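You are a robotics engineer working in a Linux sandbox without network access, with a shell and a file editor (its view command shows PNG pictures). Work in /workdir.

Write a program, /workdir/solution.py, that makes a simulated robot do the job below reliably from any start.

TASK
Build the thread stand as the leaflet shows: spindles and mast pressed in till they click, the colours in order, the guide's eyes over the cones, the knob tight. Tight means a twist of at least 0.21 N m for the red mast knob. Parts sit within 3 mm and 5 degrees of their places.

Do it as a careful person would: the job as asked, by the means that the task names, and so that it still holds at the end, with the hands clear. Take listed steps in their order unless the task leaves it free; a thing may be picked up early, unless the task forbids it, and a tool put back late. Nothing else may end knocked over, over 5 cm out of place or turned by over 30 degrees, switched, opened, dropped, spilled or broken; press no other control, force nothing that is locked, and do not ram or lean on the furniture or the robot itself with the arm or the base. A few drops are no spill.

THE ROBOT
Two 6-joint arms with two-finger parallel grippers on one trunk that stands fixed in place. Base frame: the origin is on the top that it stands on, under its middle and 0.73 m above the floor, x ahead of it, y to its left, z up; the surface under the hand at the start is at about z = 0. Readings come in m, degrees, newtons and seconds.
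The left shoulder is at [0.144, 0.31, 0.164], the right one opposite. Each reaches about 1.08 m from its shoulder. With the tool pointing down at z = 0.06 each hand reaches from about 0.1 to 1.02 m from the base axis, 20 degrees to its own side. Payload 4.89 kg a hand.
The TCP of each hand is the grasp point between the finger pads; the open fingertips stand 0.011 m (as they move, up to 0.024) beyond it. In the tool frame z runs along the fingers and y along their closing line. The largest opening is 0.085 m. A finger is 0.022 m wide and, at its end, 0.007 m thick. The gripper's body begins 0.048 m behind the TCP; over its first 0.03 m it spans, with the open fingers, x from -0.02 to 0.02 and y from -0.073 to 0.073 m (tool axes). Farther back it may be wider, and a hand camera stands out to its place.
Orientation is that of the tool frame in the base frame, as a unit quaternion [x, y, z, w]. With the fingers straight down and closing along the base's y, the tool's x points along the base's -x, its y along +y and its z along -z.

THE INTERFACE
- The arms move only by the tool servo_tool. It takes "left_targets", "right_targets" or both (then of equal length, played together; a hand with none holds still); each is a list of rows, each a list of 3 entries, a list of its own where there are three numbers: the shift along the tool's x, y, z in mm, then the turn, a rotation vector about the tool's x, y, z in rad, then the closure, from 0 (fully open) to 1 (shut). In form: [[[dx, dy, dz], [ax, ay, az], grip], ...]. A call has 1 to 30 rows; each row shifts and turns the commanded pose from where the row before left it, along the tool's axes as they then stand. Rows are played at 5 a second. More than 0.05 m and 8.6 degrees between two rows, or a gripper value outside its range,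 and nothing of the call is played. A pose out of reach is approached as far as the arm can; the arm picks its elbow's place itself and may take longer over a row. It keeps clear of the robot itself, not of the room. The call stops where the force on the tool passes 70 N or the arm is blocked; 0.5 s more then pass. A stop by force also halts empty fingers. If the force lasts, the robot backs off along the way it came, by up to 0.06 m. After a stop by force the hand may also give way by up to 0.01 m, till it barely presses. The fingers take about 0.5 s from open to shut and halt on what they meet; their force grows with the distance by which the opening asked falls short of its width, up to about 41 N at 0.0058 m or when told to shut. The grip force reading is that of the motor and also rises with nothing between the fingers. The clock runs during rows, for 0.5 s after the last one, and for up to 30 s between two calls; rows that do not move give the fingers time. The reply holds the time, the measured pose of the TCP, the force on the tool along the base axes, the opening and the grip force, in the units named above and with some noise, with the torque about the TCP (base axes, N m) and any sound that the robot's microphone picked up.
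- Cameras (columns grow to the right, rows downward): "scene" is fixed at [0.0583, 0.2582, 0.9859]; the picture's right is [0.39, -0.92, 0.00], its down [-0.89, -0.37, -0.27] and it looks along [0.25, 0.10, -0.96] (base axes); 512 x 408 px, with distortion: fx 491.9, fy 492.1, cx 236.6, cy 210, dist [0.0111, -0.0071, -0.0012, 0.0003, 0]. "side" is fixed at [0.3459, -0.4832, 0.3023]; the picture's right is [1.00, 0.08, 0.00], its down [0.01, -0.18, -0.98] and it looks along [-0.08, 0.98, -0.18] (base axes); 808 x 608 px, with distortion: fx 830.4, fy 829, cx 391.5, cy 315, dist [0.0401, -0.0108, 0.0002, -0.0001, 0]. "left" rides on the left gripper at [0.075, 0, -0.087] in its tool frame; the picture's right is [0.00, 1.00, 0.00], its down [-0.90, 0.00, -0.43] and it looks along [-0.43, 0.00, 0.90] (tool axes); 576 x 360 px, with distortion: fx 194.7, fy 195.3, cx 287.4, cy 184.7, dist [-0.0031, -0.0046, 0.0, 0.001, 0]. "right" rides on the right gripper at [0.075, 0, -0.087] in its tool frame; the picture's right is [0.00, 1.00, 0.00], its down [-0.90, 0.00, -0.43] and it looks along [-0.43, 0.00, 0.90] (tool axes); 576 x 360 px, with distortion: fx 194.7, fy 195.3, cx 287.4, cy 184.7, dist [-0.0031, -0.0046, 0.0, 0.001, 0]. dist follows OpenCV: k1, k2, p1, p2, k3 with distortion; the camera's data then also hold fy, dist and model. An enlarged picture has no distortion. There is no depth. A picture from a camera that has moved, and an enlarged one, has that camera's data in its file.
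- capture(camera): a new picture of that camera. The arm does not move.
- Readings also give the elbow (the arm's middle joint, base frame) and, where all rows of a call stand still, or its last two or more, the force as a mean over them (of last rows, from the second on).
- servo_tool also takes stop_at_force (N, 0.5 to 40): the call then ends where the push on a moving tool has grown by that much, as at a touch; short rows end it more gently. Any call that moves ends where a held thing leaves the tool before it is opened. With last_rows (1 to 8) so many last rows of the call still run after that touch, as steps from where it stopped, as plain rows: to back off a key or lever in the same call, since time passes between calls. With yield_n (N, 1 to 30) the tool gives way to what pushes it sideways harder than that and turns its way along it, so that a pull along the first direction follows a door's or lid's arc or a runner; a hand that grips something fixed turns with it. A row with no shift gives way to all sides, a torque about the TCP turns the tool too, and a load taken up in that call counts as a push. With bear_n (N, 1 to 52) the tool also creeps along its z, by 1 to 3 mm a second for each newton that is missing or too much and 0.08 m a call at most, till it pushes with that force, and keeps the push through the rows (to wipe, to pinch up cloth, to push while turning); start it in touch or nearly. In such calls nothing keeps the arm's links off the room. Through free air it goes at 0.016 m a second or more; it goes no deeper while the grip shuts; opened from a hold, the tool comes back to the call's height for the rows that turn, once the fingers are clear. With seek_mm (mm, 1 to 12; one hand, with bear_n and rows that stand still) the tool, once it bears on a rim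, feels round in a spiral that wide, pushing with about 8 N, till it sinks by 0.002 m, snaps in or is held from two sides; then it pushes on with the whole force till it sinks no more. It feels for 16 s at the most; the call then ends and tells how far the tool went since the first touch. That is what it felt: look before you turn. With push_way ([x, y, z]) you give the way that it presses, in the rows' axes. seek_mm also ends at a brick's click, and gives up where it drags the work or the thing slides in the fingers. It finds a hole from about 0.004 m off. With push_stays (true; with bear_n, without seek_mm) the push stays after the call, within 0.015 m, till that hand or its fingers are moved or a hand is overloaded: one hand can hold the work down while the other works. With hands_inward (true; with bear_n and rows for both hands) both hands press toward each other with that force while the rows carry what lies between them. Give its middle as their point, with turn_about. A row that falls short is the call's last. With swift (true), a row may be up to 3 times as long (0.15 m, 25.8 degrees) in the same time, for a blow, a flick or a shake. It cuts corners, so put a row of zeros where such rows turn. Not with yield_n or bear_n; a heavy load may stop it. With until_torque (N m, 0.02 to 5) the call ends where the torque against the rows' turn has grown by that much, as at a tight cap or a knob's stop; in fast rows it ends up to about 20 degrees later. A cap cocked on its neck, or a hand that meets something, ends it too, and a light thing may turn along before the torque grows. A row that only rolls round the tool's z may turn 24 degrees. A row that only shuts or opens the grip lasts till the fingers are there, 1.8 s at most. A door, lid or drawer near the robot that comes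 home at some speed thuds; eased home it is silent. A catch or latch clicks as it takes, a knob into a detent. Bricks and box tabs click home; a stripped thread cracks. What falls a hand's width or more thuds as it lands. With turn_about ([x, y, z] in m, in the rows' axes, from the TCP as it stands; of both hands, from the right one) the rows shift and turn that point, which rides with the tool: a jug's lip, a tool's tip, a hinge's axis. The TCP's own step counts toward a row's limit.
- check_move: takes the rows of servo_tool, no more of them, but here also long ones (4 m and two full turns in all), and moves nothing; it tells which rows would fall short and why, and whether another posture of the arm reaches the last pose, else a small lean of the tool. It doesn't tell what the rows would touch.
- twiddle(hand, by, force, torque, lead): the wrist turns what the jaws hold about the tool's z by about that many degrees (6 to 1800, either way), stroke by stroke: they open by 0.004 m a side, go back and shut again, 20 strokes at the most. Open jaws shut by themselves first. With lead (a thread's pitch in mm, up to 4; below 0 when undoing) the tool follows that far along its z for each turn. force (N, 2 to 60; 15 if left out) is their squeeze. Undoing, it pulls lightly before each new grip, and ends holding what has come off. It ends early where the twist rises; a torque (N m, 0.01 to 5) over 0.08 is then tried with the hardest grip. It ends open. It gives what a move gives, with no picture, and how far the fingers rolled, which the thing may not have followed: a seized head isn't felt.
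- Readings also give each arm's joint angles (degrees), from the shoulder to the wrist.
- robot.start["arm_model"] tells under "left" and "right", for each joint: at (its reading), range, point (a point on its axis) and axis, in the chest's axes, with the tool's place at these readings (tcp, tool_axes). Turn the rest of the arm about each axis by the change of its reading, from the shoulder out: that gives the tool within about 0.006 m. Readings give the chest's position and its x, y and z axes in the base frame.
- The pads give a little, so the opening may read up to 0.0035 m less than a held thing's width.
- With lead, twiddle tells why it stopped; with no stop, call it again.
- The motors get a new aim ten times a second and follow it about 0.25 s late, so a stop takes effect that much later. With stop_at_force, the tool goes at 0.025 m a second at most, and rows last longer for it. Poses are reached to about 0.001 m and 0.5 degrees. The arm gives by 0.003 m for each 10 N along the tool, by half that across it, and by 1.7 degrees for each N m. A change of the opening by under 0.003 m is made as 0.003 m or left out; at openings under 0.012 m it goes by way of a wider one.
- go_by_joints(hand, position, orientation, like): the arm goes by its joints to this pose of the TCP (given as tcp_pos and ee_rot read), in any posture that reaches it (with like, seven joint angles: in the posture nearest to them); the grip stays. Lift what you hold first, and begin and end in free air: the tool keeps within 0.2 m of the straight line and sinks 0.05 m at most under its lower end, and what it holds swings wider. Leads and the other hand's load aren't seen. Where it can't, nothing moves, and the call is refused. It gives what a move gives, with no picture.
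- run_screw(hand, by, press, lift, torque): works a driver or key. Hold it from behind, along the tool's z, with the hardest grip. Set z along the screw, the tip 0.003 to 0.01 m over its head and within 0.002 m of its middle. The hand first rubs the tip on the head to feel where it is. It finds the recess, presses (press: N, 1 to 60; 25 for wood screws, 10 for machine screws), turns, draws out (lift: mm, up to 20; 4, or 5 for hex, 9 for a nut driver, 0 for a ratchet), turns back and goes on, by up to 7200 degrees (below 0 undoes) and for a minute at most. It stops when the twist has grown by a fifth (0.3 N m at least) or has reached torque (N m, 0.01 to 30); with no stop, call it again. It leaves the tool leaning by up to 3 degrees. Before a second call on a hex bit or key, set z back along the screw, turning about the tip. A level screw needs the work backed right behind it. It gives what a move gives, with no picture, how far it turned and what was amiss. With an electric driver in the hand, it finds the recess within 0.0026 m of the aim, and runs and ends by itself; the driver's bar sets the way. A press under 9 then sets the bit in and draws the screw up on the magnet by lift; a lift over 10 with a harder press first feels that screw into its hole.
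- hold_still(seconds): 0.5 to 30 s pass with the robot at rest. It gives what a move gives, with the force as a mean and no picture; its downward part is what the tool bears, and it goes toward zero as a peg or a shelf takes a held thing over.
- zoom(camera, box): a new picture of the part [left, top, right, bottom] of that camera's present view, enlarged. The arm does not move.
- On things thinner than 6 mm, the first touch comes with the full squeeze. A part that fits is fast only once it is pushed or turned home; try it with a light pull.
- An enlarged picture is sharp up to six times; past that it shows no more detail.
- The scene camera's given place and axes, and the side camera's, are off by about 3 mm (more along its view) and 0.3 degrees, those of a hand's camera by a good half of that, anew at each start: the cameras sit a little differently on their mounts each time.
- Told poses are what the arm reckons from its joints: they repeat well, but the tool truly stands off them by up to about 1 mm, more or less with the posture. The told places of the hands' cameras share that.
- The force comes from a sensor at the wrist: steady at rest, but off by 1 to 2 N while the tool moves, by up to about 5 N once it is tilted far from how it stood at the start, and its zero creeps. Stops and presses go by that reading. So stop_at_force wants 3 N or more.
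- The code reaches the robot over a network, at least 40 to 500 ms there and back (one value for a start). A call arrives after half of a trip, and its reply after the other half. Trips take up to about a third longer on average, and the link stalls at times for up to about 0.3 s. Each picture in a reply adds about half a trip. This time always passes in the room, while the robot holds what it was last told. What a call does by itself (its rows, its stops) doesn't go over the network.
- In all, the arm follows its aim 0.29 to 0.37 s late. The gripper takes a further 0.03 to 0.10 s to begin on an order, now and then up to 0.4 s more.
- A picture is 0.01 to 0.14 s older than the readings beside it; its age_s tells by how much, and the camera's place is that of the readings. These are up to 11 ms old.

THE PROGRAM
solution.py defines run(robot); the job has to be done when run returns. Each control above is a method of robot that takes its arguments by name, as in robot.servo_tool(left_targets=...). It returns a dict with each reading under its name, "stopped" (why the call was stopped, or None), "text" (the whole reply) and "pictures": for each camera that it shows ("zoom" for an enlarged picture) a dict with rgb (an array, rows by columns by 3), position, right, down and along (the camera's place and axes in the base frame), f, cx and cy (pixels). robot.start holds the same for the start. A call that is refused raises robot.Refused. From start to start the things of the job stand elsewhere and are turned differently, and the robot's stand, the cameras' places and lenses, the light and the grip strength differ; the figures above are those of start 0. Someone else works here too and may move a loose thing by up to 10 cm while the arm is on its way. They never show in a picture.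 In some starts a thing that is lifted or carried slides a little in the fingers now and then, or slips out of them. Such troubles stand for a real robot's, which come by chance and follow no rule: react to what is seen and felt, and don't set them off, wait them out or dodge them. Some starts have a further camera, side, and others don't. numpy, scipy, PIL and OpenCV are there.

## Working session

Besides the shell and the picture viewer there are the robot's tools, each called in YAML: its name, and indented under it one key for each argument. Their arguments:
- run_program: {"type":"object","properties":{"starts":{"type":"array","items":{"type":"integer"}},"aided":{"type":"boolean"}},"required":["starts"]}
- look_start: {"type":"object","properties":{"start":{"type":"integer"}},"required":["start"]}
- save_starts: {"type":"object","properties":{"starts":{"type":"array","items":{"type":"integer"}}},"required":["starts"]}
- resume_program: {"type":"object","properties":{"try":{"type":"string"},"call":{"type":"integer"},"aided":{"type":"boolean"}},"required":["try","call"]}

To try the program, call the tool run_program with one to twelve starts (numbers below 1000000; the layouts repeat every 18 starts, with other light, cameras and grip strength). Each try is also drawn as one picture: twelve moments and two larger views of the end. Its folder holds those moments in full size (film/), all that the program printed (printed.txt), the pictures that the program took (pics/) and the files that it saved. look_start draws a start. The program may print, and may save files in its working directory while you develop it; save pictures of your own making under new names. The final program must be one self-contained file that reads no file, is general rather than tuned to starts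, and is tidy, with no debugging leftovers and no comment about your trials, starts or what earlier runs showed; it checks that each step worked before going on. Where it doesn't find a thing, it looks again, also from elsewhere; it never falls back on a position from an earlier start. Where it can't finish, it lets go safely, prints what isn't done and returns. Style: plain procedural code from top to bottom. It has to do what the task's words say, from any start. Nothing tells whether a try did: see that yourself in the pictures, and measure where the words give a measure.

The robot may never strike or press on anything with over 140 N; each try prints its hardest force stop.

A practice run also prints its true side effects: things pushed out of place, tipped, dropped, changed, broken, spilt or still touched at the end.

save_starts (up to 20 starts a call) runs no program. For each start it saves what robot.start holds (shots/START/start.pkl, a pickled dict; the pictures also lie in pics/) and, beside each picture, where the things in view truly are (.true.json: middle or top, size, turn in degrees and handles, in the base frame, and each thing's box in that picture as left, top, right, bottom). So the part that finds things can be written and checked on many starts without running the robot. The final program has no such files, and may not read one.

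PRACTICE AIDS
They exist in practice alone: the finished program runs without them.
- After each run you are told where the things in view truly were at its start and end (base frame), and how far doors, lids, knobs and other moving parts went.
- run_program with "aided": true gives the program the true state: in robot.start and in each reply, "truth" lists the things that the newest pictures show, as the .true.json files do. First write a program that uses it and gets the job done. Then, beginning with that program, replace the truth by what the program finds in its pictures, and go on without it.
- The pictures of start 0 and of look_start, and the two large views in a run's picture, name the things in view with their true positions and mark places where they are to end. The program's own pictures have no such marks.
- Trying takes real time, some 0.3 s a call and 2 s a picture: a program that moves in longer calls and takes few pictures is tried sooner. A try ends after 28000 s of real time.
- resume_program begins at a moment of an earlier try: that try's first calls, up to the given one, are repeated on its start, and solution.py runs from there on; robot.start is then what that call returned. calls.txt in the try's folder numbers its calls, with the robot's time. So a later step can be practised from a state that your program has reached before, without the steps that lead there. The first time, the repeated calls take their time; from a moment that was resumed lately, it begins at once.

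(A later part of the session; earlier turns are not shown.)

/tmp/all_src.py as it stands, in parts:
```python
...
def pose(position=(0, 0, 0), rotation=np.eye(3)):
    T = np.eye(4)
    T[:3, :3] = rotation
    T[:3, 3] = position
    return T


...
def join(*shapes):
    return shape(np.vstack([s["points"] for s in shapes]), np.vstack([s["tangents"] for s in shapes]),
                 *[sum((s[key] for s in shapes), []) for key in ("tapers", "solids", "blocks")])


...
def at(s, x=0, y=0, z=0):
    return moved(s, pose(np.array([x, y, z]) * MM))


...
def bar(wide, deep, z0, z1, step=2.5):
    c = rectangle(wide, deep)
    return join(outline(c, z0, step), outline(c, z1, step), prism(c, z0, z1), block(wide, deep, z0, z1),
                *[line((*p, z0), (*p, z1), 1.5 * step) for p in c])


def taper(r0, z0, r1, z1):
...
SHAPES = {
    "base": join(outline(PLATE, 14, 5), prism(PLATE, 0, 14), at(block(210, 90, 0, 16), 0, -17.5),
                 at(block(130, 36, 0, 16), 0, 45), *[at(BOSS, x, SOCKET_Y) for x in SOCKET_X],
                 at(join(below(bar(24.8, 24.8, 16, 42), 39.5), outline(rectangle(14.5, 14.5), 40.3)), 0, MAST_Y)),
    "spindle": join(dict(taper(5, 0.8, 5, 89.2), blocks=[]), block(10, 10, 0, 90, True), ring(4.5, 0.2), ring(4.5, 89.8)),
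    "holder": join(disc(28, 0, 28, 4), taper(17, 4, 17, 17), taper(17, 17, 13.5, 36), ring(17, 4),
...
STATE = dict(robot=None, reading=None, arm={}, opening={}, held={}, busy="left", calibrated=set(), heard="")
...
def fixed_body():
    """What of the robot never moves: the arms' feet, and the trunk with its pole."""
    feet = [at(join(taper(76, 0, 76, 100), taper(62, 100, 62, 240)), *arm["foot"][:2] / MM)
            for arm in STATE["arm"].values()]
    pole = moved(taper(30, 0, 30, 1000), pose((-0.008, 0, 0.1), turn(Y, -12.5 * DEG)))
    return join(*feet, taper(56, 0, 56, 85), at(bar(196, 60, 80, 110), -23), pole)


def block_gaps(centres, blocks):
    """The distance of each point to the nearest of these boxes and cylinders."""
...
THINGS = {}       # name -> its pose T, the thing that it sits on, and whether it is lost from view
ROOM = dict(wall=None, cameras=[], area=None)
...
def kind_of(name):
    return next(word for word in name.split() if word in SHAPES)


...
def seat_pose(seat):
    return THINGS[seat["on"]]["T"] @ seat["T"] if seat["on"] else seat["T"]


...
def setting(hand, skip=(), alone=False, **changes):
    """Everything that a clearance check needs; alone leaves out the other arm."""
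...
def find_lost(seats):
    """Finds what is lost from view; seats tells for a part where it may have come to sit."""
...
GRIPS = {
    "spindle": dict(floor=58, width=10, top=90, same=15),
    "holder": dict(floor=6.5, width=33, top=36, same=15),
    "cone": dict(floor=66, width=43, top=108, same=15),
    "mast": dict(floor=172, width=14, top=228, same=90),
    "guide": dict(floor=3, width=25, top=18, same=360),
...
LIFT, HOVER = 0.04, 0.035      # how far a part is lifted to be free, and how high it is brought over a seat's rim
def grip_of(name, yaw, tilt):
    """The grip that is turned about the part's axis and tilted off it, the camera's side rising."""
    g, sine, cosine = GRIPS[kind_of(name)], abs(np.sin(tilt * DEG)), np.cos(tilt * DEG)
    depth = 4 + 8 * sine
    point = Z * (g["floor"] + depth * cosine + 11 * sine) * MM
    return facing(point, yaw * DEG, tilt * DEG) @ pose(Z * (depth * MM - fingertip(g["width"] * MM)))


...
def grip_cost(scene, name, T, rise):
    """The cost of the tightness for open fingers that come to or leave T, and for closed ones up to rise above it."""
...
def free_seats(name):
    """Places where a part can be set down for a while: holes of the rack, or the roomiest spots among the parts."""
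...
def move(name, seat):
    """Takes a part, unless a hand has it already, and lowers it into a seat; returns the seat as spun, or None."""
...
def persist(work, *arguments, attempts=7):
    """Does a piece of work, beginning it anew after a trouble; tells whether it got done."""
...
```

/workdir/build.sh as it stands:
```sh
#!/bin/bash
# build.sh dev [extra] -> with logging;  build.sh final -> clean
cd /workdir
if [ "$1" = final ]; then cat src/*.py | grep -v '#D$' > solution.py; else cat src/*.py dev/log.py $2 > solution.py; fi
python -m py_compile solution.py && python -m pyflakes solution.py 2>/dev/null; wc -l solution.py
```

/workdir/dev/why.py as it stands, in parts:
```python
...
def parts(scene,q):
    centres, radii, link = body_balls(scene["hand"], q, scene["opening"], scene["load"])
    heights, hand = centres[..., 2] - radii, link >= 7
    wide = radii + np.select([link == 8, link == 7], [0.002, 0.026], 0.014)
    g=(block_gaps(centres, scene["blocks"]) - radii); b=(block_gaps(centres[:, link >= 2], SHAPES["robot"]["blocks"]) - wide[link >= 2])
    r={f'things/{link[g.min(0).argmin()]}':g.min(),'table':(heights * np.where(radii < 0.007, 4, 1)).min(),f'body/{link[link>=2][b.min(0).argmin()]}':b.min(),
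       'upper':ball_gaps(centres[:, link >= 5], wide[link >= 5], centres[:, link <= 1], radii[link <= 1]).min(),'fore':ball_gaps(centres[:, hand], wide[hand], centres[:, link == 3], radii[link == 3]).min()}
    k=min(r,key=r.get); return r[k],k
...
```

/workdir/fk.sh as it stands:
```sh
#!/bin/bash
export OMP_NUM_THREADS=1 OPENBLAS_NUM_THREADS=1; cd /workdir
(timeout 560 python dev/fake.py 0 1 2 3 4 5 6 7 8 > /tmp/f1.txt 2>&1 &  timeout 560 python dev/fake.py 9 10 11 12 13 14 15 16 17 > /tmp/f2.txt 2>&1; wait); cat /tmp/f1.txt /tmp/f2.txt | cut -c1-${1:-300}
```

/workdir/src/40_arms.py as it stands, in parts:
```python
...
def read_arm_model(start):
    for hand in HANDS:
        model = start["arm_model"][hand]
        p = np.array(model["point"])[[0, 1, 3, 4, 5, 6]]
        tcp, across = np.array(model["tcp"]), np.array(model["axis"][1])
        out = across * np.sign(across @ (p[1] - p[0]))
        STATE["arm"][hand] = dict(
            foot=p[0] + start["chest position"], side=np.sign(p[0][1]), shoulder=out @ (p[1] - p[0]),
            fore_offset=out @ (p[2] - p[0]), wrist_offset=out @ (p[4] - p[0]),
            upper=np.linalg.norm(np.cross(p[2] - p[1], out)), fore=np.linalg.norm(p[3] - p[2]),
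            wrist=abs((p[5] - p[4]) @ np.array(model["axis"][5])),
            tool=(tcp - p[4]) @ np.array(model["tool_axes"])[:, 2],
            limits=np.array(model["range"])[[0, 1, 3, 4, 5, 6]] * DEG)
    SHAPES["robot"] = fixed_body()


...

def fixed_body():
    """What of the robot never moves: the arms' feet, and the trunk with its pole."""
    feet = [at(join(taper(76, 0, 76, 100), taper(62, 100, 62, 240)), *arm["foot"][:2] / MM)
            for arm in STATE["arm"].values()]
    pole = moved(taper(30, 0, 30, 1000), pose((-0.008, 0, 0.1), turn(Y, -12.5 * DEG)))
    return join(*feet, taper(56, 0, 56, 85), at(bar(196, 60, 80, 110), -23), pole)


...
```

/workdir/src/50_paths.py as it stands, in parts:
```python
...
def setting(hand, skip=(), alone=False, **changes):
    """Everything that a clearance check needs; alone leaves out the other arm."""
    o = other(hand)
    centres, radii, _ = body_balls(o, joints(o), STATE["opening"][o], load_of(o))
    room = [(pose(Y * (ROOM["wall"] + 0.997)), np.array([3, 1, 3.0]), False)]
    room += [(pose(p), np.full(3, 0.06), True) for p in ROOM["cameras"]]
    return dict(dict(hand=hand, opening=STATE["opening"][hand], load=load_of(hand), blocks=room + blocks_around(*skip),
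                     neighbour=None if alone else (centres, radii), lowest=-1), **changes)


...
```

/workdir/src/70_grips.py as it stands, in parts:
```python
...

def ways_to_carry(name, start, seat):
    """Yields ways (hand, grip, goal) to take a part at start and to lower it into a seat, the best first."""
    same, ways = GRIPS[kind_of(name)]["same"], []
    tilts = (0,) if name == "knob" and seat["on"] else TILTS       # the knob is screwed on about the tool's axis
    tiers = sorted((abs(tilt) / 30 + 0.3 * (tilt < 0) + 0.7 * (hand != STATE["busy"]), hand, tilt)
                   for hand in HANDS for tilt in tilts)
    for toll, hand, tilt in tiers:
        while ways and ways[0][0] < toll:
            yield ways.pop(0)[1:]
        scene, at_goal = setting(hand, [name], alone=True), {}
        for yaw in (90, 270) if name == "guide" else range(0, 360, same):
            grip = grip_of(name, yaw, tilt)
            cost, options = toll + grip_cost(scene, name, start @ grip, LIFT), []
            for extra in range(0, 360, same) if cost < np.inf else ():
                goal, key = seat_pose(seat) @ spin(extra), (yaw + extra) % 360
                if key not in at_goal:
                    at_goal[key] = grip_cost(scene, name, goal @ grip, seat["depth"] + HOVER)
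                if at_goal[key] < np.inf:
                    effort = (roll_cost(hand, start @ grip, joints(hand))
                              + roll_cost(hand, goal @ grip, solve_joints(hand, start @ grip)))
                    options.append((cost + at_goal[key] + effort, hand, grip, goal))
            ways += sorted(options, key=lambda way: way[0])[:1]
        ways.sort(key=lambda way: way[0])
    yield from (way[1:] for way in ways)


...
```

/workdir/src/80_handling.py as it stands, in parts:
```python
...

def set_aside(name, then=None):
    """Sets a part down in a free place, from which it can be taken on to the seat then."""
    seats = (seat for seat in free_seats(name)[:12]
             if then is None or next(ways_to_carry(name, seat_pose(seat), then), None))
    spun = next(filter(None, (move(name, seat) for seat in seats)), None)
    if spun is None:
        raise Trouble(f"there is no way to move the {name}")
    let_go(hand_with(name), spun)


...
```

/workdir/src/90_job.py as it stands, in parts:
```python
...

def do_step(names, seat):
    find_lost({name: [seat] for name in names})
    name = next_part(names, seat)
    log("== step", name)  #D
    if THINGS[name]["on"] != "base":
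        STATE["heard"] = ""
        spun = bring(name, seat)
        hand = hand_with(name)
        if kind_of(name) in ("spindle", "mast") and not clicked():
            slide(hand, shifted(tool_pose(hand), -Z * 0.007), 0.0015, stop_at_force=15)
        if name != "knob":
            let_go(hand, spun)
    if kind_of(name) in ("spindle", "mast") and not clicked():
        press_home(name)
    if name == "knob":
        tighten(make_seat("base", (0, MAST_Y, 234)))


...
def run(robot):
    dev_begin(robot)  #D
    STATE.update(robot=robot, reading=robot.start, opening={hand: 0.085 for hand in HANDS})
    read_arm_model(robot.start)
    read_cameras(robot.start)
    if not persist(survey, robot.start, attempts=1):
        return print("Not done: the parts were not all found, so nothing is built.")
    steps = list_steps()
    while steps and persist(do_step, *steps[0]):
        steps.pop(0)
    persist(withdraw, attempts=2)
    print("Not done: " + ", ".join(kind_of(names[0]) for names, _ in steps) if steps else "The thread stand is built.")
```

run_program:
  starts: [15]
  aided: true

```text
start 15: the program ran to its end; ended at 11 s after 61 calls; force stops 0; side effects: none; picture: runs/016_start15/film.png
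truly, at the start (base frame, m): thread stand base middle [0.137, 0.199, 0.021], turned 148.0 degrees; black cone holder middle [0.209, -0.009, 0.018], turned 61.0 degrees; pink thread cone middle [0.426, -0.021, 0.054], turned -147.0 degrees; black cone holder middle [0.306, 0.172, 0.018], turned 88.0 degrees; cream thread cone middle [0.113, -0.006, 0.054], turned -56.0 degrees; black cone holder middle [0.322, 0.047, 0.018], turned 39.0 degrees; teal thread cone middle [0.255, -0.105, 0.054], turned -106.0 degrees; white thread guide middle [0.402, 0.245, 0.009], turned -95.0 degrees; steel spindle middle [0.265, 0.383, 0.055], turned -88.0 degrees; steel spindle middle [0.315, 0.385, 0.055], turned -88.0 degrees; steel spindle middle [0.365, 0.387, 0.055], turned -88.0 degrees; square mast middle [0.417, 0.389, 0.124], turned -88.0 degrees; red mast knob middle [0.182, 0.413, 0.01], turned -100.0 degrees; spindle block middle [0.34, 0.386, 0.017], turned -88.0 degrees; thread stand leaflet middle [0.579, 0.2, 0.133], turned -90.0 degrees; red drum middle [0.375, -0.2, 0.026], turned -90.0 degrees
truly, at the end (base frame, m): thread stand base middle [0.137, 0.199, 0.021], turned 148.0 degrees; black cone holder middle [0.209, -0.009, 0.018], turned 61.0 degrees; pink thread cone middle [0.426, -0.021, 0.054], turned -147.0 degrees; black cone holder middle [0.306, 0.172, 0.018], turned 88.0 degrees; cream thread cone middle [0.113, -0.006, 0.054], turned -56.0 degrees; black cone holder middle [0.322, 0.047, 0.018], turned 39.0 degrees; teal thread cone middle [0.255, -0.105, 0.054], turned -106.0 degrees; white thread guide middle [0.402, 0.245, 0.009], turned -95.0 degrees; steel spindle middle [0.265, 0.383, 0.055], turned -88.0 degrees; steel spindle middle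 [0.315, 0.385, 0.055], turned -88.0 degrees; steel spindle middle [0.365, 0.387, 0.055], turned -88.0 degrees; square mast middle [0.417, 0.389, 0.124], turned -88.0 degrees; red mast knob middle [0.182, 0.413, 0.01], turned -100.0 degrees; blue tape roll middle [0.24, -0.2, 0.024], turned -90.0 degrees; spindle block middle [0.34, 0.386, 0.017], turned -88.0 degrees; red drum middle [0.375, -0.2, 0.026], turned -90.0 degrees
0.113 66 l0:-6N l15:1Y l30:0Y l-15:1N l15:-15Y r0:-6Y r15:1N r30:0N r-15:1Y r15:-15N
0.113 80 l0:-1N l15:1Y l30:0Y l-15:1N l15:-15Y r0:-1Y r15:1N r30:0N r-15:1Y r15:-15N
0.105 66 l0:-14N l15:-7Y l30:-8Y l-15:-7N l15:-22Y r0:-14Y r15:-7N r30:-8N r-15:-7Y r15:-22N
0.105 80 l0:-8N l15:-7Y l30:-8Y l-15:-7N l15:-23Y r0:-7Y r15:-7N r30:-8N r-15:-7Y r15:-23N
0.098 66 l0:-21N l15:-14Y l30:-15Y l-15:-14N l15:-26Y r0:-21Y r15:-14N r30:-15N r-15:-14Y r15:-26N
0.098 80 l0:-15N l15:-14Y l30:-15Y l-15:-14N l15:-27Y r0:-15Y r15:-14N r30:-15N r-15:-14Y r15:-27N
right hand would fall short: row 1, 2, 3 (row 1: joint 6 at its end (1 is at the shoulder); short by 0.203 m and 133.0 degrees; another posture of the arm reaches the last pose)
```

```bash
cd /workdir && cat > dev/ed.py <<'EOF'
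def sub(f,a,b,n=1):
    f='/workdir/src/'+[x for x in __import__('os').listdir('/workdir/src') if x.startswith(f)][0] if '/' not in f else f
    s=open(f).read(); assert a in s,(f,a); open(f,'w').write(s.replace(a,b) if n==0 else s.replace(a,b,n))
EOF
python - <<'EOF'
exec(open('dev/ed.py').read())
sub('40','''    SHAPES["robot"] = fixed_body()
''','''    SHAPES.update(posts=fixed_posts(), plate=at(bar(196, 60, 80, 110), -23))
    SHAPES["robot"] = join(SHAPES["posts"], SHAPES["plate"])
''')
sub('40','''def fixed_body():
    """What of the robot never moves: the arms' feet, and the trunk with its pole."""''','''def fixed_posts():
    """The arms' feet, and the trunk with its pole."""''')
sub('40','taper(56, 0, 56, 85), at(bar(196, 60, 80, 110), -23), pole)','taper(56, 0, 56, 85), pole)')
sub('50','block_gaps(centres[:, link >= 2], SHAPES["robot"]["blocks"])','block_gaps(centres[:, link >= 2], SHAPES["posts"]["blocks"])')
sub('50','''    room += [(pose(p), np.full(3, 0.06), True) for p in ROOM["cameras"]]''','''    room += [(pose(p), np.full(3, 0.06), True) for p in ROOM["cameras"]] + SHAPES["plate"]["blocks"]''')
sub('70','''def ways_to_carry(name, start, seat):''','''def yaws_for(name):
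    return (90, 270) if name == "guide" else range(0, 360, GRIPS[kind_of(name)]["same"])


def can_take(name):
    """Whether there is room for any grip on a part where it stands."""
    scenes = [setting(hand, [name], alone=True) for hand in HANDS]
    return any(grip_cost(scene, name, THINGS[name]["T"] @ grip_of(name, yaw, tilt), LIFT) < 2
               for tilt in TILTS for scene in scenes for yaw in yaws_for(name))


def ways_to_carry(name, start, seat):''')
sub('70','''    tilts = (0,) if name == "knob" and seat["on"] else TILTS       # the knob is screwed on about the tool's axis
    tiers = sorted((abs(tilt) / 30 + 0.3 * (tilt < 0) + 0.7 * (hand != STATE["busy"]), hand, tilt)
                   for hand in HANDS for tilt in tilts)
    for toll, hand, tilt in tiers:''','''    tiers = [(abs(tilt) / 30 + 0.3 * (tilt < 0) + 0.7 * (hand != STATE["busy"]), hand, tilt)
             for hand in HANDS for tilt in TILTS]
    if name == "knob" and seat["on"]:      # it is screwed on about the tool's axis, which needs room all around
        tiers = [(toll + sum(min(grip_cost(setting(hand, [name], alone=True), name, seat_pose(seat) @ grip_of(name, yaw, 0), 0), 3)
                             for yaw in range(0, 360, 45)), hand, 0) for toll, hand, tilt in tiers if tilt == 0]
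    for toll, hand, tilt in sorted(tiers):''')
sub('70','''        for yaw in (90, 270) if name == "guide" else range(0, 360, same):''','''        for yaw in yaws_for(name):''')
sub('80','''def set_aside(name, then=None):
    """Sets a part down in a free place, from which it can be taken on to the seat then."""
    seats = (seat for seat in free_seats(name)[:12]
             if then is None or next(ways_to_carry(name, seat_pose(seat), then), None))
    spun = next(filter(None, (move(name, seat) for seat in seats)), None)
''','''def foreseen(steps, work):
    """What work() gives in the room as it will be after these steps."""
    now = dict(THINGS)
    for names, seat in steps:
        for name in [name for name in names if THINGS[name]["on"] != "base"][:1]:
            THINGS[name] = dict(T=seat_pose(seat), on="base", lost=False)
    result = work()
    THINGS.update(now)
    return result


def set_aside(name, then=None, steps=()):
    """Sets a part down in a free place from which, after these steps, it can be taken on to the seat then."""
    seats = (seat for seat in free_seats(name)[:12]
             if then is None or foreseen(steps, lambda: next(ways_to_carry(name, seat_pose(seat), then), None)))
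    spun = next(filter(None, (move(name, seat) for seat in seats)), None)
''')
sub('90','''def do_step(names, seat):
    find_lost({name: [seat] for name in names})
''','''def save_from_blocking(steps):
    """Sets aside each later part that the growing stand would put out of the hands' reach."""
    for i, ((name, *others), seat) in enumerate(steps):
        if i and not others and not foreseen(steps[:i], lambda: can_take(name)) and can_take(name):
            set_aside(name, seat, steps[:i])


def do_step(steps):
    names, seat = steps[0]
    find_lost({name: [seat] for name in names})
''')
sub('90','''    while steps and persist(do_step, *steps[0]):
        steps.pop(0)
''','''    while steps:
        persist(save_from_blocking, steps, attempts=2)
        if not persist(do_step, steps):
            break
        steps.pop(0)
''')
EOF
sed -i 's/SHAPES\["robot"\]/SHAPES["posts"]/' dev/why.py; ./fk.sh
```

```text
0 L0|sp L15|sp L15|sp L30|ho R0|ho R0|ho R0|te R0|cr R0|pi R0|ma R30|gu R0|kn R0 sim 543 cpu 22
1 |sp L15|sp L15|sp L15|ho L30|ho L30|ho L30|te R0|cr R0|pi R0|ma R15|gu R0|kn R15 R0 sim 535 cpu 23
2 |sp R15|sp R0|sp R15|ho R0|ho R0|ho R15|te R0|cr R0|pi R0|ma R15|gu R0|kn R30 R0 sim 511 cpu 21
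3 |sp L15|sp L0|sp L0|ho L0|ho L0|ho L0|pi L0|te L15|cr L0|ma L0|gu L0|kn L15 R0 sim 535 cpu 21
4 |sp L15|sp L0|sp L0|ho L0|ho L0|ho L30|te L15|cr L0|pi L0|ma L15|gu L15|kn R15 R0 sim 523 cpu 22
5 |sp L15|sp L0|sp L15|ho L0|ho L0|ho L15|pi L0|cr L0|te L15|ma L15|gu L0|kn L15 R0 sim 552 cpu 22
6 |sp L15|sp L0|sp L15|ho L0|ho L30|ho L30|pi L0|cr L0|te R0|ma R30|gu R0|kn R30 R0 sim 558 cpu 27
7 |sp L15|sp L0|sp L15|ho L30|ho L0|ho L30|te R15|cr R0|pi R0|ma R30|gu R0|kn R15 R0 sim 549 cpu 26
8 |sp L15|sp L0|sp L15|ho L0|ho L30|ho R15|te R0|cr R0|pi R15|ma L0|gu L0|kn L0 sim 532 cpu 18
9 |sp L15|sp L0|sp L15|ho L30|ho L30|ho L30|te L15|cr L15|pi L0|ma L30|gu R15|kn R15 R0 sim 547 cpu 22
10 |sp L15|sp L0|sp L15|ho L0|ho L0|ho L15|te L0|cr L0|pi L15|ma L15|gu L0|kn R15 R0 sim 539 cpu 23
11 |sp L15|sp L0|sp L15|ho L0|ho L30|ho L30|te L0|cr L0|pi L0|ma L0|gu L15|kn L30 R0 sim 531 cpu 24
12 |sp L15|sp L15|sp L30|ho L0|ho L0|ho L15|te L15|cr L0|pi L0|ma L0|gu L15|kn L0 sim 484 cpu 19
13 |sp L0|sp L15|sp L30|ho R0|ho R0|ho R0|te R0|cr R0|pi R0|ma R30|gu R0|kn R15 R0 sim 547 cpu 25
14 |sp L15|sp L15|sp L30|ho L30|ho L15|ho L30|te L0|cr L15|pi L30|ma L15|gu L0|kn L0 sim 479 cpu 17
15 |sp L15|sp R0|sp R0|ho R0|ho R0|ho R0|pi R0|cr R0|te R0|ma R15|gu R0|kn R30 R0 sim 571 cpu 27
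16 |sp L15|sp L15|sp R0|ho R0|ho R0|ho R30|te R15|cr R0|pi R0|ma R15|gu R0|kn R0 sim 518 cpu 22
17 |sp L15|sp L0|sp L15|ho L0|ho L0|ho L30|te L0|cr L0|pi L0|ma L0|gu L15|kn L30 R0 sim 536 cpu 23
```

```bash
cd /workdir && ./build.sh dev
```

```text
1916 solution.py
```

run_program:
  starts: [30,36]
  aided: true

```text
start 30: the program ran to its end; ended at 311 s after 232 calls; force stops 0; side effects: none; picture: runs/017_start30/film.png
truly, at the start (base frame, m): thread stand base middle [0.301, 0.255, 0.021], turned -89.0 degrees; black cone holder middle [0.178, 0.261, 0.018], turned -1.0 degrees; pink thread cone middle [0.432, -0.027, 0.054], turned -40.0 degrees; black cone holder middle [0.457, 0.108, 0.018], turned 59.0 degrees; cream thread cone middle [0.327, -0.003, 0.054], turned -59.0 degrees; black cone holder middle [0.173, 0.03, 0.018], turned -102.0 degrees; teal thread cone middle [0.149, 0.142, 0.054], turned 52.0 degrees; white thread guide middle [0.441, 0.254, 0.009], turned -94.0 degrees; steel spindle middle [0.203, 0.443, 0.055], turned -101.0 degrees; steel spindle middle [0.252, 0.434, 0.055], turned -101.0 degrees; steel spindle middle [0.301, 0.425, 0.055], turned -101.0 degrees; square mast middle [0.354, 0.415, 0.124], turned -101.0 degrees; red mast knob middle [0.419, 0.438, 0.01], turned -90.0 degrees; spindle block middle [0.277, 0.429, 0.017], turned -101.0 degrees; thread stand leaflet middle [0.612, 0.238, 0.133], turned -90.0 degrees; red drum middle [0.425, -0.15, 0.026], turned -90.0 degrees
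truly, at the end (base frame, m): thread stand base middle [0.301, 0.255, 0.021], turned -89.0 degrees; black cone holder middle [0.178, 0.261, 0.018], turned -1.0 degrees; pink thread cone middle [0.432, -0.027, 0.054], turned -40.0 degrees; black cone holder middle [0.457, 0.108, 0.018], turned 59.0 degrees; cream thread cone middle [0.327, -0.003, 0.054], turned -59.0 degrees; black cone holder middle [0.173, 0.03, 0.018], turned -102.0 degrees; teal thread cone middle [0.149, 0.142, 0.054], turned 52.0 degrees; white thread guide middle [0.441, 0.254, 0.009], turned -94.0 degrees; steel spindle middle [0.343, 0.326, 0.021], turned -2.0 degrees; steel spindle middle [0.276, 0.254, 0.061], turned -105.0 degrees; steel spindle middle [0.277, 0.186, 0.061], turned -106.0 degrees; square mast middle [0.354, 0.415, 0.124], turned -101.0 degrees; red mast knob middle [0.419, 0.438, 0.01], turned -90.0 degrees; spindle block middle [0.277, 0.429, 0.017], turned -101.0 degrees; thread stand leaflet middle [0.612, 0.238, 0.133], turned -90.0 degrees
the spindle 3 did not go in
the spindle 3 did not go in
the spindle 3 did not go in
the knob is not where it was
the spindle 1 did not click
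the spindle 1 did not click
the spindle 1 did not click
the spindle 1 did not click
the spindle 1 did not click
the spindle 1 did not click
Not done: spindle, holder, holder, holder, cone, cone, cone, mast, guide, knob

start 36: the program ran to its end; ended at 213 s after 149 calls; force stops 0; side effects: ts spindle2 is still touched; picture: runs/017_start36/film.png
truly, at the start (base frame, m): thread stand base middle [0.248, 0.332, 0.021], turned -16.0 degrees; black cone holder middle [0.188, 0.146, 0.018], turned 24.0 degrees; pink thread cone middle [0.484, 0.092, 0.054], turned 87.0 degrees; black cone holder middle [0.305, 0.145, 0.018], turned -95.0 degrees; cream thread cone middle [0.19, 0.036, 0.054], turned 170.0 degrees; black cone holder middle [0.432, 0.248, 0.018], turned -164.0 degrees; teal thread cone middle [0.399, 0.076, 0.054], turned 32.0 degrees; white thread guide middle [0.438, 0.407, 0.009], turned 86.0 degrees; steel spindle middle [0.181, 0.52, 0.055], turned -88.0 degrees; steel spindle middle [0.231, 0.522, 0.055], turned -88.0 degrees; steel spindle middle [0.281, 0.523, 0.055], turned -88.0 degrees; square mast middle [0.334, 0.525, 0.124], turned -88.0 degrees; red mast knob middle [0.291, 0.634, 0.01], turned -128.0 degrees; red drum middle [0.425, -0.05, 0.026], turned -90.0 degrees; blue tape roll middle [0.29, -0.05, 0.024], turned -90.0 degrees; spindle block middle [0.256, 0.522, 0.017], turned -88.0 degrees
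truly, at the end (base frame, m): thread stand base middle [0.248, 0.332, 0.021], turned -16.0 degrees; black cone holder middle [0.188, 0.146, 0.018], turned 24.0 degrees; pink thread cone middle [0.484, 0.092, 0.054], turned 87.0 degrees; black cone holder middle [0.305, 0.145, 0.018], turned -95.0 degrees; cream thread cone middle [0.19, 0.036, 0.054], turned 170.0 degrees; black cone holder middle [0.432, 0.248, 0.018], turned -164.0 degrees; teal thread cone middle [0.399, 0.076, 0.054], turned 32.0 degrees; white thread guide middle [0.438, 0.407, 0.009], turned 86.0 degrees; steel spindle middle [0.181, 0.52, 0.055], turned -88.0 degrees; steel spindle middle [0.221, 0.392, 0.241], turned -88.0 degrees; steel spindle middle [0.266, 0.315, 0.021], turned 158.0 degrees; square mast middle [0.334, 0.524, 0.124], turned -88.0 degrees; red mast knob middle [0.24, 0.215, 0.01], turned 142.0 degrees; spindle block middle [0.256, 0.522, 0.017], turned -88.0 degrees; red drum middle [0.425, -0.05, 0.026], turned -90.0 degrees; blue tape roll middle [0.29, -0.05, 0.024], turned -90.0 degrees
the spindle 3 does not sit where it was put
the spindle 3 is not where it was
there is no way to move the spindle 2
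there is no way to move the spindle 2
there is no way to move the spindle 2
there is no way to move the spindle 2
there is no way to move the spindle 2
the spindle 2 did not go in
Not done: spindle, spindle, spindle, holder, holder, holder, cone, cone, cone, mast, guide, knob
```

```bash
cd /workdir; head -150 runs/017_start30/log.txt | cut -c1-190
```

```text
    #1 t2 l n4  [374.2, 418.3, 340.2] F [0.0, -0.1, -0.3] w85.3 
    #2 t6 l n18  [374.4, 418.1, 339.8] F [0.0, 0.0, -0.3] w85.3 
    #4 t13 l n30  [374.4, 418.1, 340.0] F [0.0, -0.2, 0.2] w85.3 
    #5 t14 l n3  [374.4, 418.0, 339.9] F [-0.1, 0.2, -0.2] w85.3 
    #7 t19 l n18  [374.4, 417.8, 339.9] F [0.0, 0.1, 0.0] w85.3 
    #9 t20 r n1  [383.7, 58.4, 339.7] F [-0.1, -0.1, 0.1] w85.3 
    #10 t24 r n18  [383.7, 58.2, 340.0] F [0.3, 0.2, 0.1] w85.3 
    #12 t31 r n30  [383.8, 58.2, 340.1] F [0.1, 0.0, 0.0] w85.3 
    #13 t33 r n3  [383.8, 58.2, 340.2] F [0.2, -0.5, 0.3] w85.3 
    #15 t37 r n18  [383.8, 57.9, 339.7] F [-0.1, 0.2, 0.3] w85.3 
find base [(np.float64(0.17), '(300.8,254.3,-0.0) y-89.6 l0.0'), (np.float64(0.05), '(418.5,-313.5,0.0) y89.5 l0.0')]
find drum [(np.float64(0.32), '(423.3,-150.0,0.0) y-0.0 l0.0'), (np.float64(0.03), '(437.1,-231.7,-0.0) y0.0 l0.0')]
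find roll [(np.float64(0.31), '(288.9,-149.3,-0.0) y-3.8 l0.0')]
find leaflet 1 [(np.float64(0.19), '(531.0,-352.8,0.0) y-90.6 l0.0'), (np.float64(0.19), '(515.5,236.9,0.0) y-89.9 l0.0')]
find leaflet 2 [(np.float64(0.19), '(515.5,236.9,0.0) y-89.9 l0.0')]
find rack [(np.float64(0.12), '(278.0,428.0,-0.0) y168.9 l0.0'), (np.float64(0.08), '(396.4,-383.1,0.0) y89.2 l0.0')]
find guide [(np.float64(0.14), '(469.6,250.7,-0.0) y-94.1 l0.0'), (np.float64(0.09), '(262.2,-477.0,0.0) y91.6 l0.0')]
find pink cone [(np.float64(0.22), '(430.3,-27.3,0.0) y0.0 l0.0')]
find cream cone [(np.float64(0.25), '(326.4,-2.5,0.0) y11.0 l0.0'), (np.float64(0.07), '(419.6,-304.8,0.0) y-0.0 l0.0')]
find teal cone [(np.float64(0.13), '(147.9,143.2,-0.0) y-0.5 l0.0')]
find holder 1 [(np.float64(0.3), '(455.5,106.7,0.0) y0.0 l0.0'), (np.float64(0.21), '(172.8,31.2,-0.0) y-0.0 l0.0')]
find holder 2 [(np.float64(0.21), '(172.8,31.2,-0.0) y-0.0 l0.0'), (np.float64(0.17), '(179.1,260.8,0.0) y-0.0 l0.0')]
find holder 3 [(np.float64(0.17), '(179.1,260.8,0.0) y-0.0 l0.0'), (np.float64(0.15), '(589.2,-597.1,-0.0) y0.0 l0.0')]
find knob [(np.float64(0.2), '(418.2,434.8,0.0) y-2.5 l0.0')]
find base [(np.float64(0.38), '(300.4,254.4,-0.0) y-89.2 l0.0')]
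find drum [(np.float64(0.43), '(424.3,-149.7,0.0) y-0.0 l0.0'), (np.float64(0.06), '(286.5,-145.1,-0.0) y0.0 l0.0')]
find roll [(np.float64(0.34), '(289.2,-149.6,-0.0) y5.2 l0.0')]
find leaflet 1 [(np.float64(0.26), '(516.1,238.6,0.0) y-90.1 l0.0'), (np.float64(0.23), '(532.7,-352.8,-0.0) y-90.2 l0.0')]
find leaflet 2 [(np.float64(0.23), '(532.7,-352.8,-0.0) y-90.2 l0.0')]
find rack [(np.float64(0.32), '(276.1,428.7,0.0) y169.3 l0.0'), (np.float64(0.07), '(398.2,-383.2,0.0) y89.4 l0.0')]
find guide [(np.float64(0.26), '(469.9,251.3,0.0) y-93.6 l0.0'), (np.float64(0.09), '(264.2,-477.3,0.0) y91.7 l0.0')]
find pink cone [(np.float64(0.33), '(431.3,-26.8,0.0) y-0.0 l0.0')]
find cream cone [(np.float64(0.38), '(326.6,-2.6,-0.0) y1.7 l0.0'), (np.float64(0.07), '(421.0,-304.4,0.0) y-0.0 l0.0')]
find teal cone [(np.float64(0.3), '(148.6,141.3,0.0) y-4.1 l0.0')]
find holder 1 [(np.float64(0.43), '(456.0,108.0,-0.0) y-0.0 l0.0'), (np.float64(0.4), '(172.8,30.2,-0.0) y-0.0 l0.0')]
find holder 2 [(np.float64(0.4), '(172.8,30.2,-0.0) y-0.0 l0.0'), (np.float64(0.35), '(177.7,260.8,-0.0) y-0.0 l0.0')]
find holder 3 [(np.float64(0.35), '(177.7,260.8,-0.0) y-0.0 l0.0'), (np.float64(0.15), '(592.0,-596.4,-0.0) y-0.0 l0.0')]
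find knob [(np.float64(0.37), '(417.6,436.8,-0.0) y2.0 l0.0')]
== step spindle 3
      TRUE blue tape roll [0.29, -0.15, 0.024] -90.0 0
    #18 t69 l n17  [137.4, 130.1, 639.6] F [0.1, 0.1, 0.1] w85.3 
  way spindle 3 right tilt 15 [True, True, True, True]
    #20 t72 r n10  [300.2, 255.5, 181.4] F [0.3, -0.3, 0.8] w85.3 
  locate #21 base a0.98 s1.00 (300.3,256.0,-0.4) y-89.2 l0.0 d[-0.1, 1.6, -0.4, 0.0, 0.0, 0.0]
    #23 t76 r n14  [300.7, 255.6, 178.9] F [0.1, -0.2, 0.4] w85.3 
  locate #24 base a0.96 s1.00 (301.1,254.8,-0.4) y-89.2 l0.0 d[0.9, -1.2, 0.0, -0.0, -0.0, -0.0]
    #26 t83 r n26  [300.5, 255.6, 178.4] F [-0.1, -0.2, 0.5] w85.3 
  locate #27 base a0.96 s1.00 (300.0,255.0,-0.3) y-89.3 l0.0 d[-1.2, 0.3, 0.1, 0.0, 0.0, -0.1]
mount right 3 [-0.24  0.4  -0.94  0.06  0.08 -0.19]
    #29 t88 r n17  [280.4, 416.6, 155.1] F [0.3, 0.4, 1.1] w27.7 
  around base 0.93 0.92 1.1
  around rack 0.79 0.72 0.7
  around holder 3 0.00 0.00 0.0
  around knob 0.93 0.39 1.1
  locate #31 spindle 3 a0.80 s0.72 (300.3,424.6,9.7) y-10.7 l0.0 d[-0.4, 0.4, -0.0, -0.0, -0.0, 0.0]
    #32 t89 r n1  [282.2, 418.9, 145.6] F [0.2, 0.5, 0.8] w27.7 
    #33 t90 r n1  [283.0, 418.7, 146.9] F [0.2, 0.5, 0.8] w27.7 
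    #34 t91 r n1  [283.0, 418.5, 145.7] F [-0.1, 0.6, 1.1] w27.7 
    #35 t94 r n11 {'stop_at_force': 5} [295.9, 422.9, 93.6] F [-0.1, 0.7, 0.7] w27.7 
    #36 t95 r n1  [295.8, 422.9, 93.9] F [0.0, 0.7, 1.5] w10.1 
      TRUE steel spindle [0.302, 0.425, 0.095] -101.0 0
    #37 t96 r n4  [296.0, 423.1, 133.5] F [0.4, 0.7, -0.3] w10.1 
  grip #38 spindle 3 a0.84 s0.68 (300.9,425.3,49.6) y-10.7 l0.4 d[0.3, 0.6, 0.3, -0.1, 0.3, 0.0]
  slid #38 spindle 3 a0.95 s0.74 (303.0,426.1,45.9) y-10.8 l3.0 d[2.5, 1.4, -3.4, -1.0, 2.9, 0.0]
      TRUE steel spindle [0.273, 0.183, 0.117] -104.0 3
    #40 t100 r n12  [265.4, 181.2, 155.7] F [0.2, 0.7, 0.7] w10.1 
  around base 0.93 0.96 0.3
  around cream cone 0.90 1.00 0.2
  around teal cone 0.00 0.00 0.3
  around holder 2 0.00 0.00 0.0
  around holder 3 0.82 1.00 0.1
  locate #42 base a0.94 s0.96 (301.3,255.2,-0.3) y-89.2 l0.0 d[0.2, 0.5, -0.0, 0.1, -0.0, 0.0]
  grip #43 spindle 3 a0.95 s0.72 (277.4,185.3,68.6) y-14.1 l0.3 d[0.3, -0.2, -0.1, 0.0, -0.1, -0.0]
  slid #43 spindle 3 a0.97 s0.75 (278.6,185.6,66.8) y-14.1 l1.2 d[1.5, 0.1, -1.9, -0.4, 1.2, 0.0]
      TRUE steel spindle [0.274, 0.186, 0.087] -104.0 3
    #44 t103 r n2  [266.5, 184.1, 125.6] F [0.1, 1.0, 0.7] w10.1 
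    #45 t104 r n1  [265.8, 183.0, 125.4] F [0.3, 0.5, 0.8] w10.1 
  locate #46 base a0.91 s0.84 (301.3,255.4,-0.2) y-89.1 l0.1 d[-0.0, 0.2, 0.1, 0.0, -0.0, 0.1]
  grip #47 spindle 3 a0.98 s0.74 (277.3,186.6,38.5) y-14.1 l0.3 d[-0.0, 0.1, 0.3, -0.1, 0.1, 0.0]
  slid #47 spindle 3 a1.00 s0.72 (277.1,186.5,38.8) y-14.1 l0.2 d[-0.2, 0.1, 0.6, 0.0, -0.1, 0.0]
    #48 t105 r n1  [265.7, 182.9, 125.2] F [0.2, 0.9, 0.4] w10.1 
    #49 t106 r n1  [265.9, 183.2, 124.2] F [0.3, 0.7, 0.6] w10.1 
      TRUE steel spindle [0.274, 0.185, 0.077] -104.0 5
    #50 t108 r n11 {'stop_at_force': 4} [266.2, 182.6, 115.4] F [0.3, 0.6, 0.2] w10.1 ['stopped in row 7 (right hand): FORCE']
  lowered to 12.8
      TRUE steel spindle [0.275, 0.186, 0.068] -104.0 5
    #51 t110 r n7 {'stop_at_force': 8} [266.0, 183.1, 106.4] F [0.7, 0.6, 1.3] w10.1 ['stopped in row 7 (right hand): FORCE']
  lowered to 3.8
    #52 t112 r n3  [266.0, 182.8, 156.1] F [0.3, 0.6, -0.1] w10.1 
    #53 t113 r n1  [265.8, 183.1, 155.1] F [0.0, 0.5, 0.1] w10.1 
!! trouble the spindle 3 did not go in
== step spindle 3
    #55 t114 r n4  [266.0, 183.2, 155.7] F [0.3, 0.6, 0.0] w10.1 
  around base 0.93 0.96 0.6
  around cream cone 0.90 1.00 0.2
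  around teal cone 0.00 0.00 0.0
  around holder 2 0.00 0.00 0.0
  around holder 3 0.82 1.00 0.3
  locate #57 base a0.95 s0.96 (301.2,255.4,-0.3) y-89.2 l0.1 d[0.3, 0.5, -0.2, 0.0, -0.0, 0.0]
  grip #58 spindle 3 a0.96 s0.70 (279.9,187.8,68.5) y-14.1 l1.5 d[2.0, 0.4, -0.4, 0.4, -1.3, -0.0]
  slid #58 spindle 3 a1.00 s0.77 (281.9,188.3,65.9) y-14.1 l0.2 d[4.0, 0.9, -2.9, -0.1, 0.2, 0.0]
    #59 t116 r n2  [265.2, 183.1, 126.3] F [0.2, 0.4, 0.2] w10.1 
  locate #60 base a0.92 s0.83 (301.2,255.4,-0.3) y-89.1 l0.1 d[-0.0, 0.0, -0.1, 0.0, -0.0, 0.1]
  grip #61 spindle 3 a0.99 s0.74 (277.3,187.2,38.7) y-14.2 l0.4 d[-0.1, 0.1, -0.1, 0.0, -0.1, -0.0]
  slid #61 spindle 3 a1.00 s0.75 (277.7,187.3,38.2) y-14.2 l0.1 d[0.3, 0.2, -0.6, -0.1, 0.2, 0.0]
    #62 t118 r n1  [266.6, 183.3, 125.2] F [-0.1, 0.4, 0.2] w10.1 
    #63 t119 r n1  [265.8, 182.6, 125.0] F [0.3, 0.6, 0.2] w10.1 
    #64 t121 r n11 {'stop_at_force': 4} [266.5, 183.0, 115.8] F [1.2, 1.1, 0.9] w10.1 ['stopped in row 7 (right hand): FORCE']
  lowered to 12.7
    #65 t123 r n7 {'stop_at_force': 8} [266.0, 183.1, 107.1] F [0.7, 0.7, 1.7] w10.1 ['stopped in row 7 (right hand): FORCE']
  lowered to 4.0
    #66 t124 r n3  [265.4, 182.7, 156.5] F [-0.1, 0.7, 0.2] w10.1 
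      TRUE steel spindle [0.274, 0.186, 0.118] -104.0 5
    #67 t125 r n1  [266.0, 183.4, 156.5] F [0.2, 0.5, -0.3] w10.1 
!! trouble the spindle 3 did not go in
== step spindle 3
    #69 t127 r n4  [266.3, 183.5, 156.2] F [-0.2, 0.6, -0.2] w10.1 
  around base 0.94 0.94 0.8
  around cream cone 0.92 1.00 0.1
  around teal cone 1.00 0.07 0.5
  around holder 2 0.00 0.00 0.0
  around holder 3 0.82 1.00 0.3
  locate #71 base a0.94 s0.94 (301.1,255.1,-0.5) y-89.2 l0.1 d[0.3, 0.5, -0.2, 0.0, -0.0, -0.0]
  grip #72 spindle 3 a1.00 s0.74 (279.6,188.0,68.0) y-13.7 l1.4 d[2.2, 0.7, -0.4, 0.5, -1.6, -0.0]
  slid #72 spindle 3 a1.00 s0.74 (279.9,188.0,68.1) y-13.7 l1.7 d[2.5, 0.8, -0.3, 0.6, -1.9, -0.0]
    #73 t129 r n2  [265.9, 182.8, 126.7] F [-0.1, 0.8, 0.4] w10.1 
  locate #74 base a0.92 s0.81 (301.0,255.2,-0.4) y-89.2 l0.1 d[-0.0, 0.1, 0.1, 0.0, -0.0, 0.0]
  grip #75 spindle 3 a0.97 s0.73 (277.4,187.3,38.5) y-14.3 l0.6 d[0.0, -0.3, 0.3, -0.0, 0.0, 0.0]
  slid #75 spindle 3 a0.98 s0.77 (278.2,187.5,37.2) y-14.3 l0.9 d[0.8, -0.0, -1.1, -0.2, 0.9, 0.0]
    #76 t130 r n1  [265.5, 182.5, 125.3] F [0.3, 0.4, 0.6] w10.1 
    #77 t131 r n1  [266.6, 183.5, 125.1] F [0.5, 0.4, 0.1] w10.1 
    #78 t132 r n1  [265.8, 182.7, 125.8] F [0.5, 0.8, -0.4] w10.1 
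    #79 t135 r n12 {'stop_at_force': 4} [266.0, 183.2, 116.3] F [0.6, 1.0, 0.6] w10.1 ['stopped in row 8 (right hand): FORCE']
  lowered to 12.7
    #80 t137 r n7 {'stop_at_force': 8} [265.6, 183.3, 107.5] F [0.7, 0.6, 1.9] w10.1 ['stopped in row 7 (right hand): FORCE']
  lowered to 4.0
    #81 t138 r n3  [265.5, 183.0, 156.8] F [-0.1, 1.1, -0.2] w10.1 
!! trouble the spindle 3 did not go in
== step spindle 3
    #83 t140 r n4  [266.6, 182.6, 156.3] F [-0.3, 0.8, 0.0] w10.1 
  around base 0.93 0.92 0.6
  around cream cone 0.92 1.00 0.2
  around teal cone 0.92 0.10 0.3
  around holder 2 0.92 0.08 1.4
  around holder 3 0.84 1.00 0.3
  locate #85 base a0.94 s0.93 (300.9,255.3,-0.4) y-89.2 l0.2 d[0.2, 0.5, -0.1, 0.0, 0.0, 0.0]
  grip #86 spindle 3 a0.93 s0.74 (280.1,187.5,67.8) y-14.0 l1.8 d[2.3, 0.9, -0.3, 0.5, -1.7, -0.0]
  slid #86 spindle 3 a0.95 s0.74 (281.0,187.8,66.9) y-14.0 l1.5 d[3.2, 1.1, -1.2, 0.4, -1.4, -0.0]
    #87 t142 r n2  [266.4, 183.4, 127.4] F [-0.2, 0.5, 0.4] w10.1 
  locate #88 base a0.92 s0.78 (301.1,255.2,-0.4) y-89.2 l0.2 d[0.2, -0.1, 0.1, 0.0, -0.0, 0.0]
```

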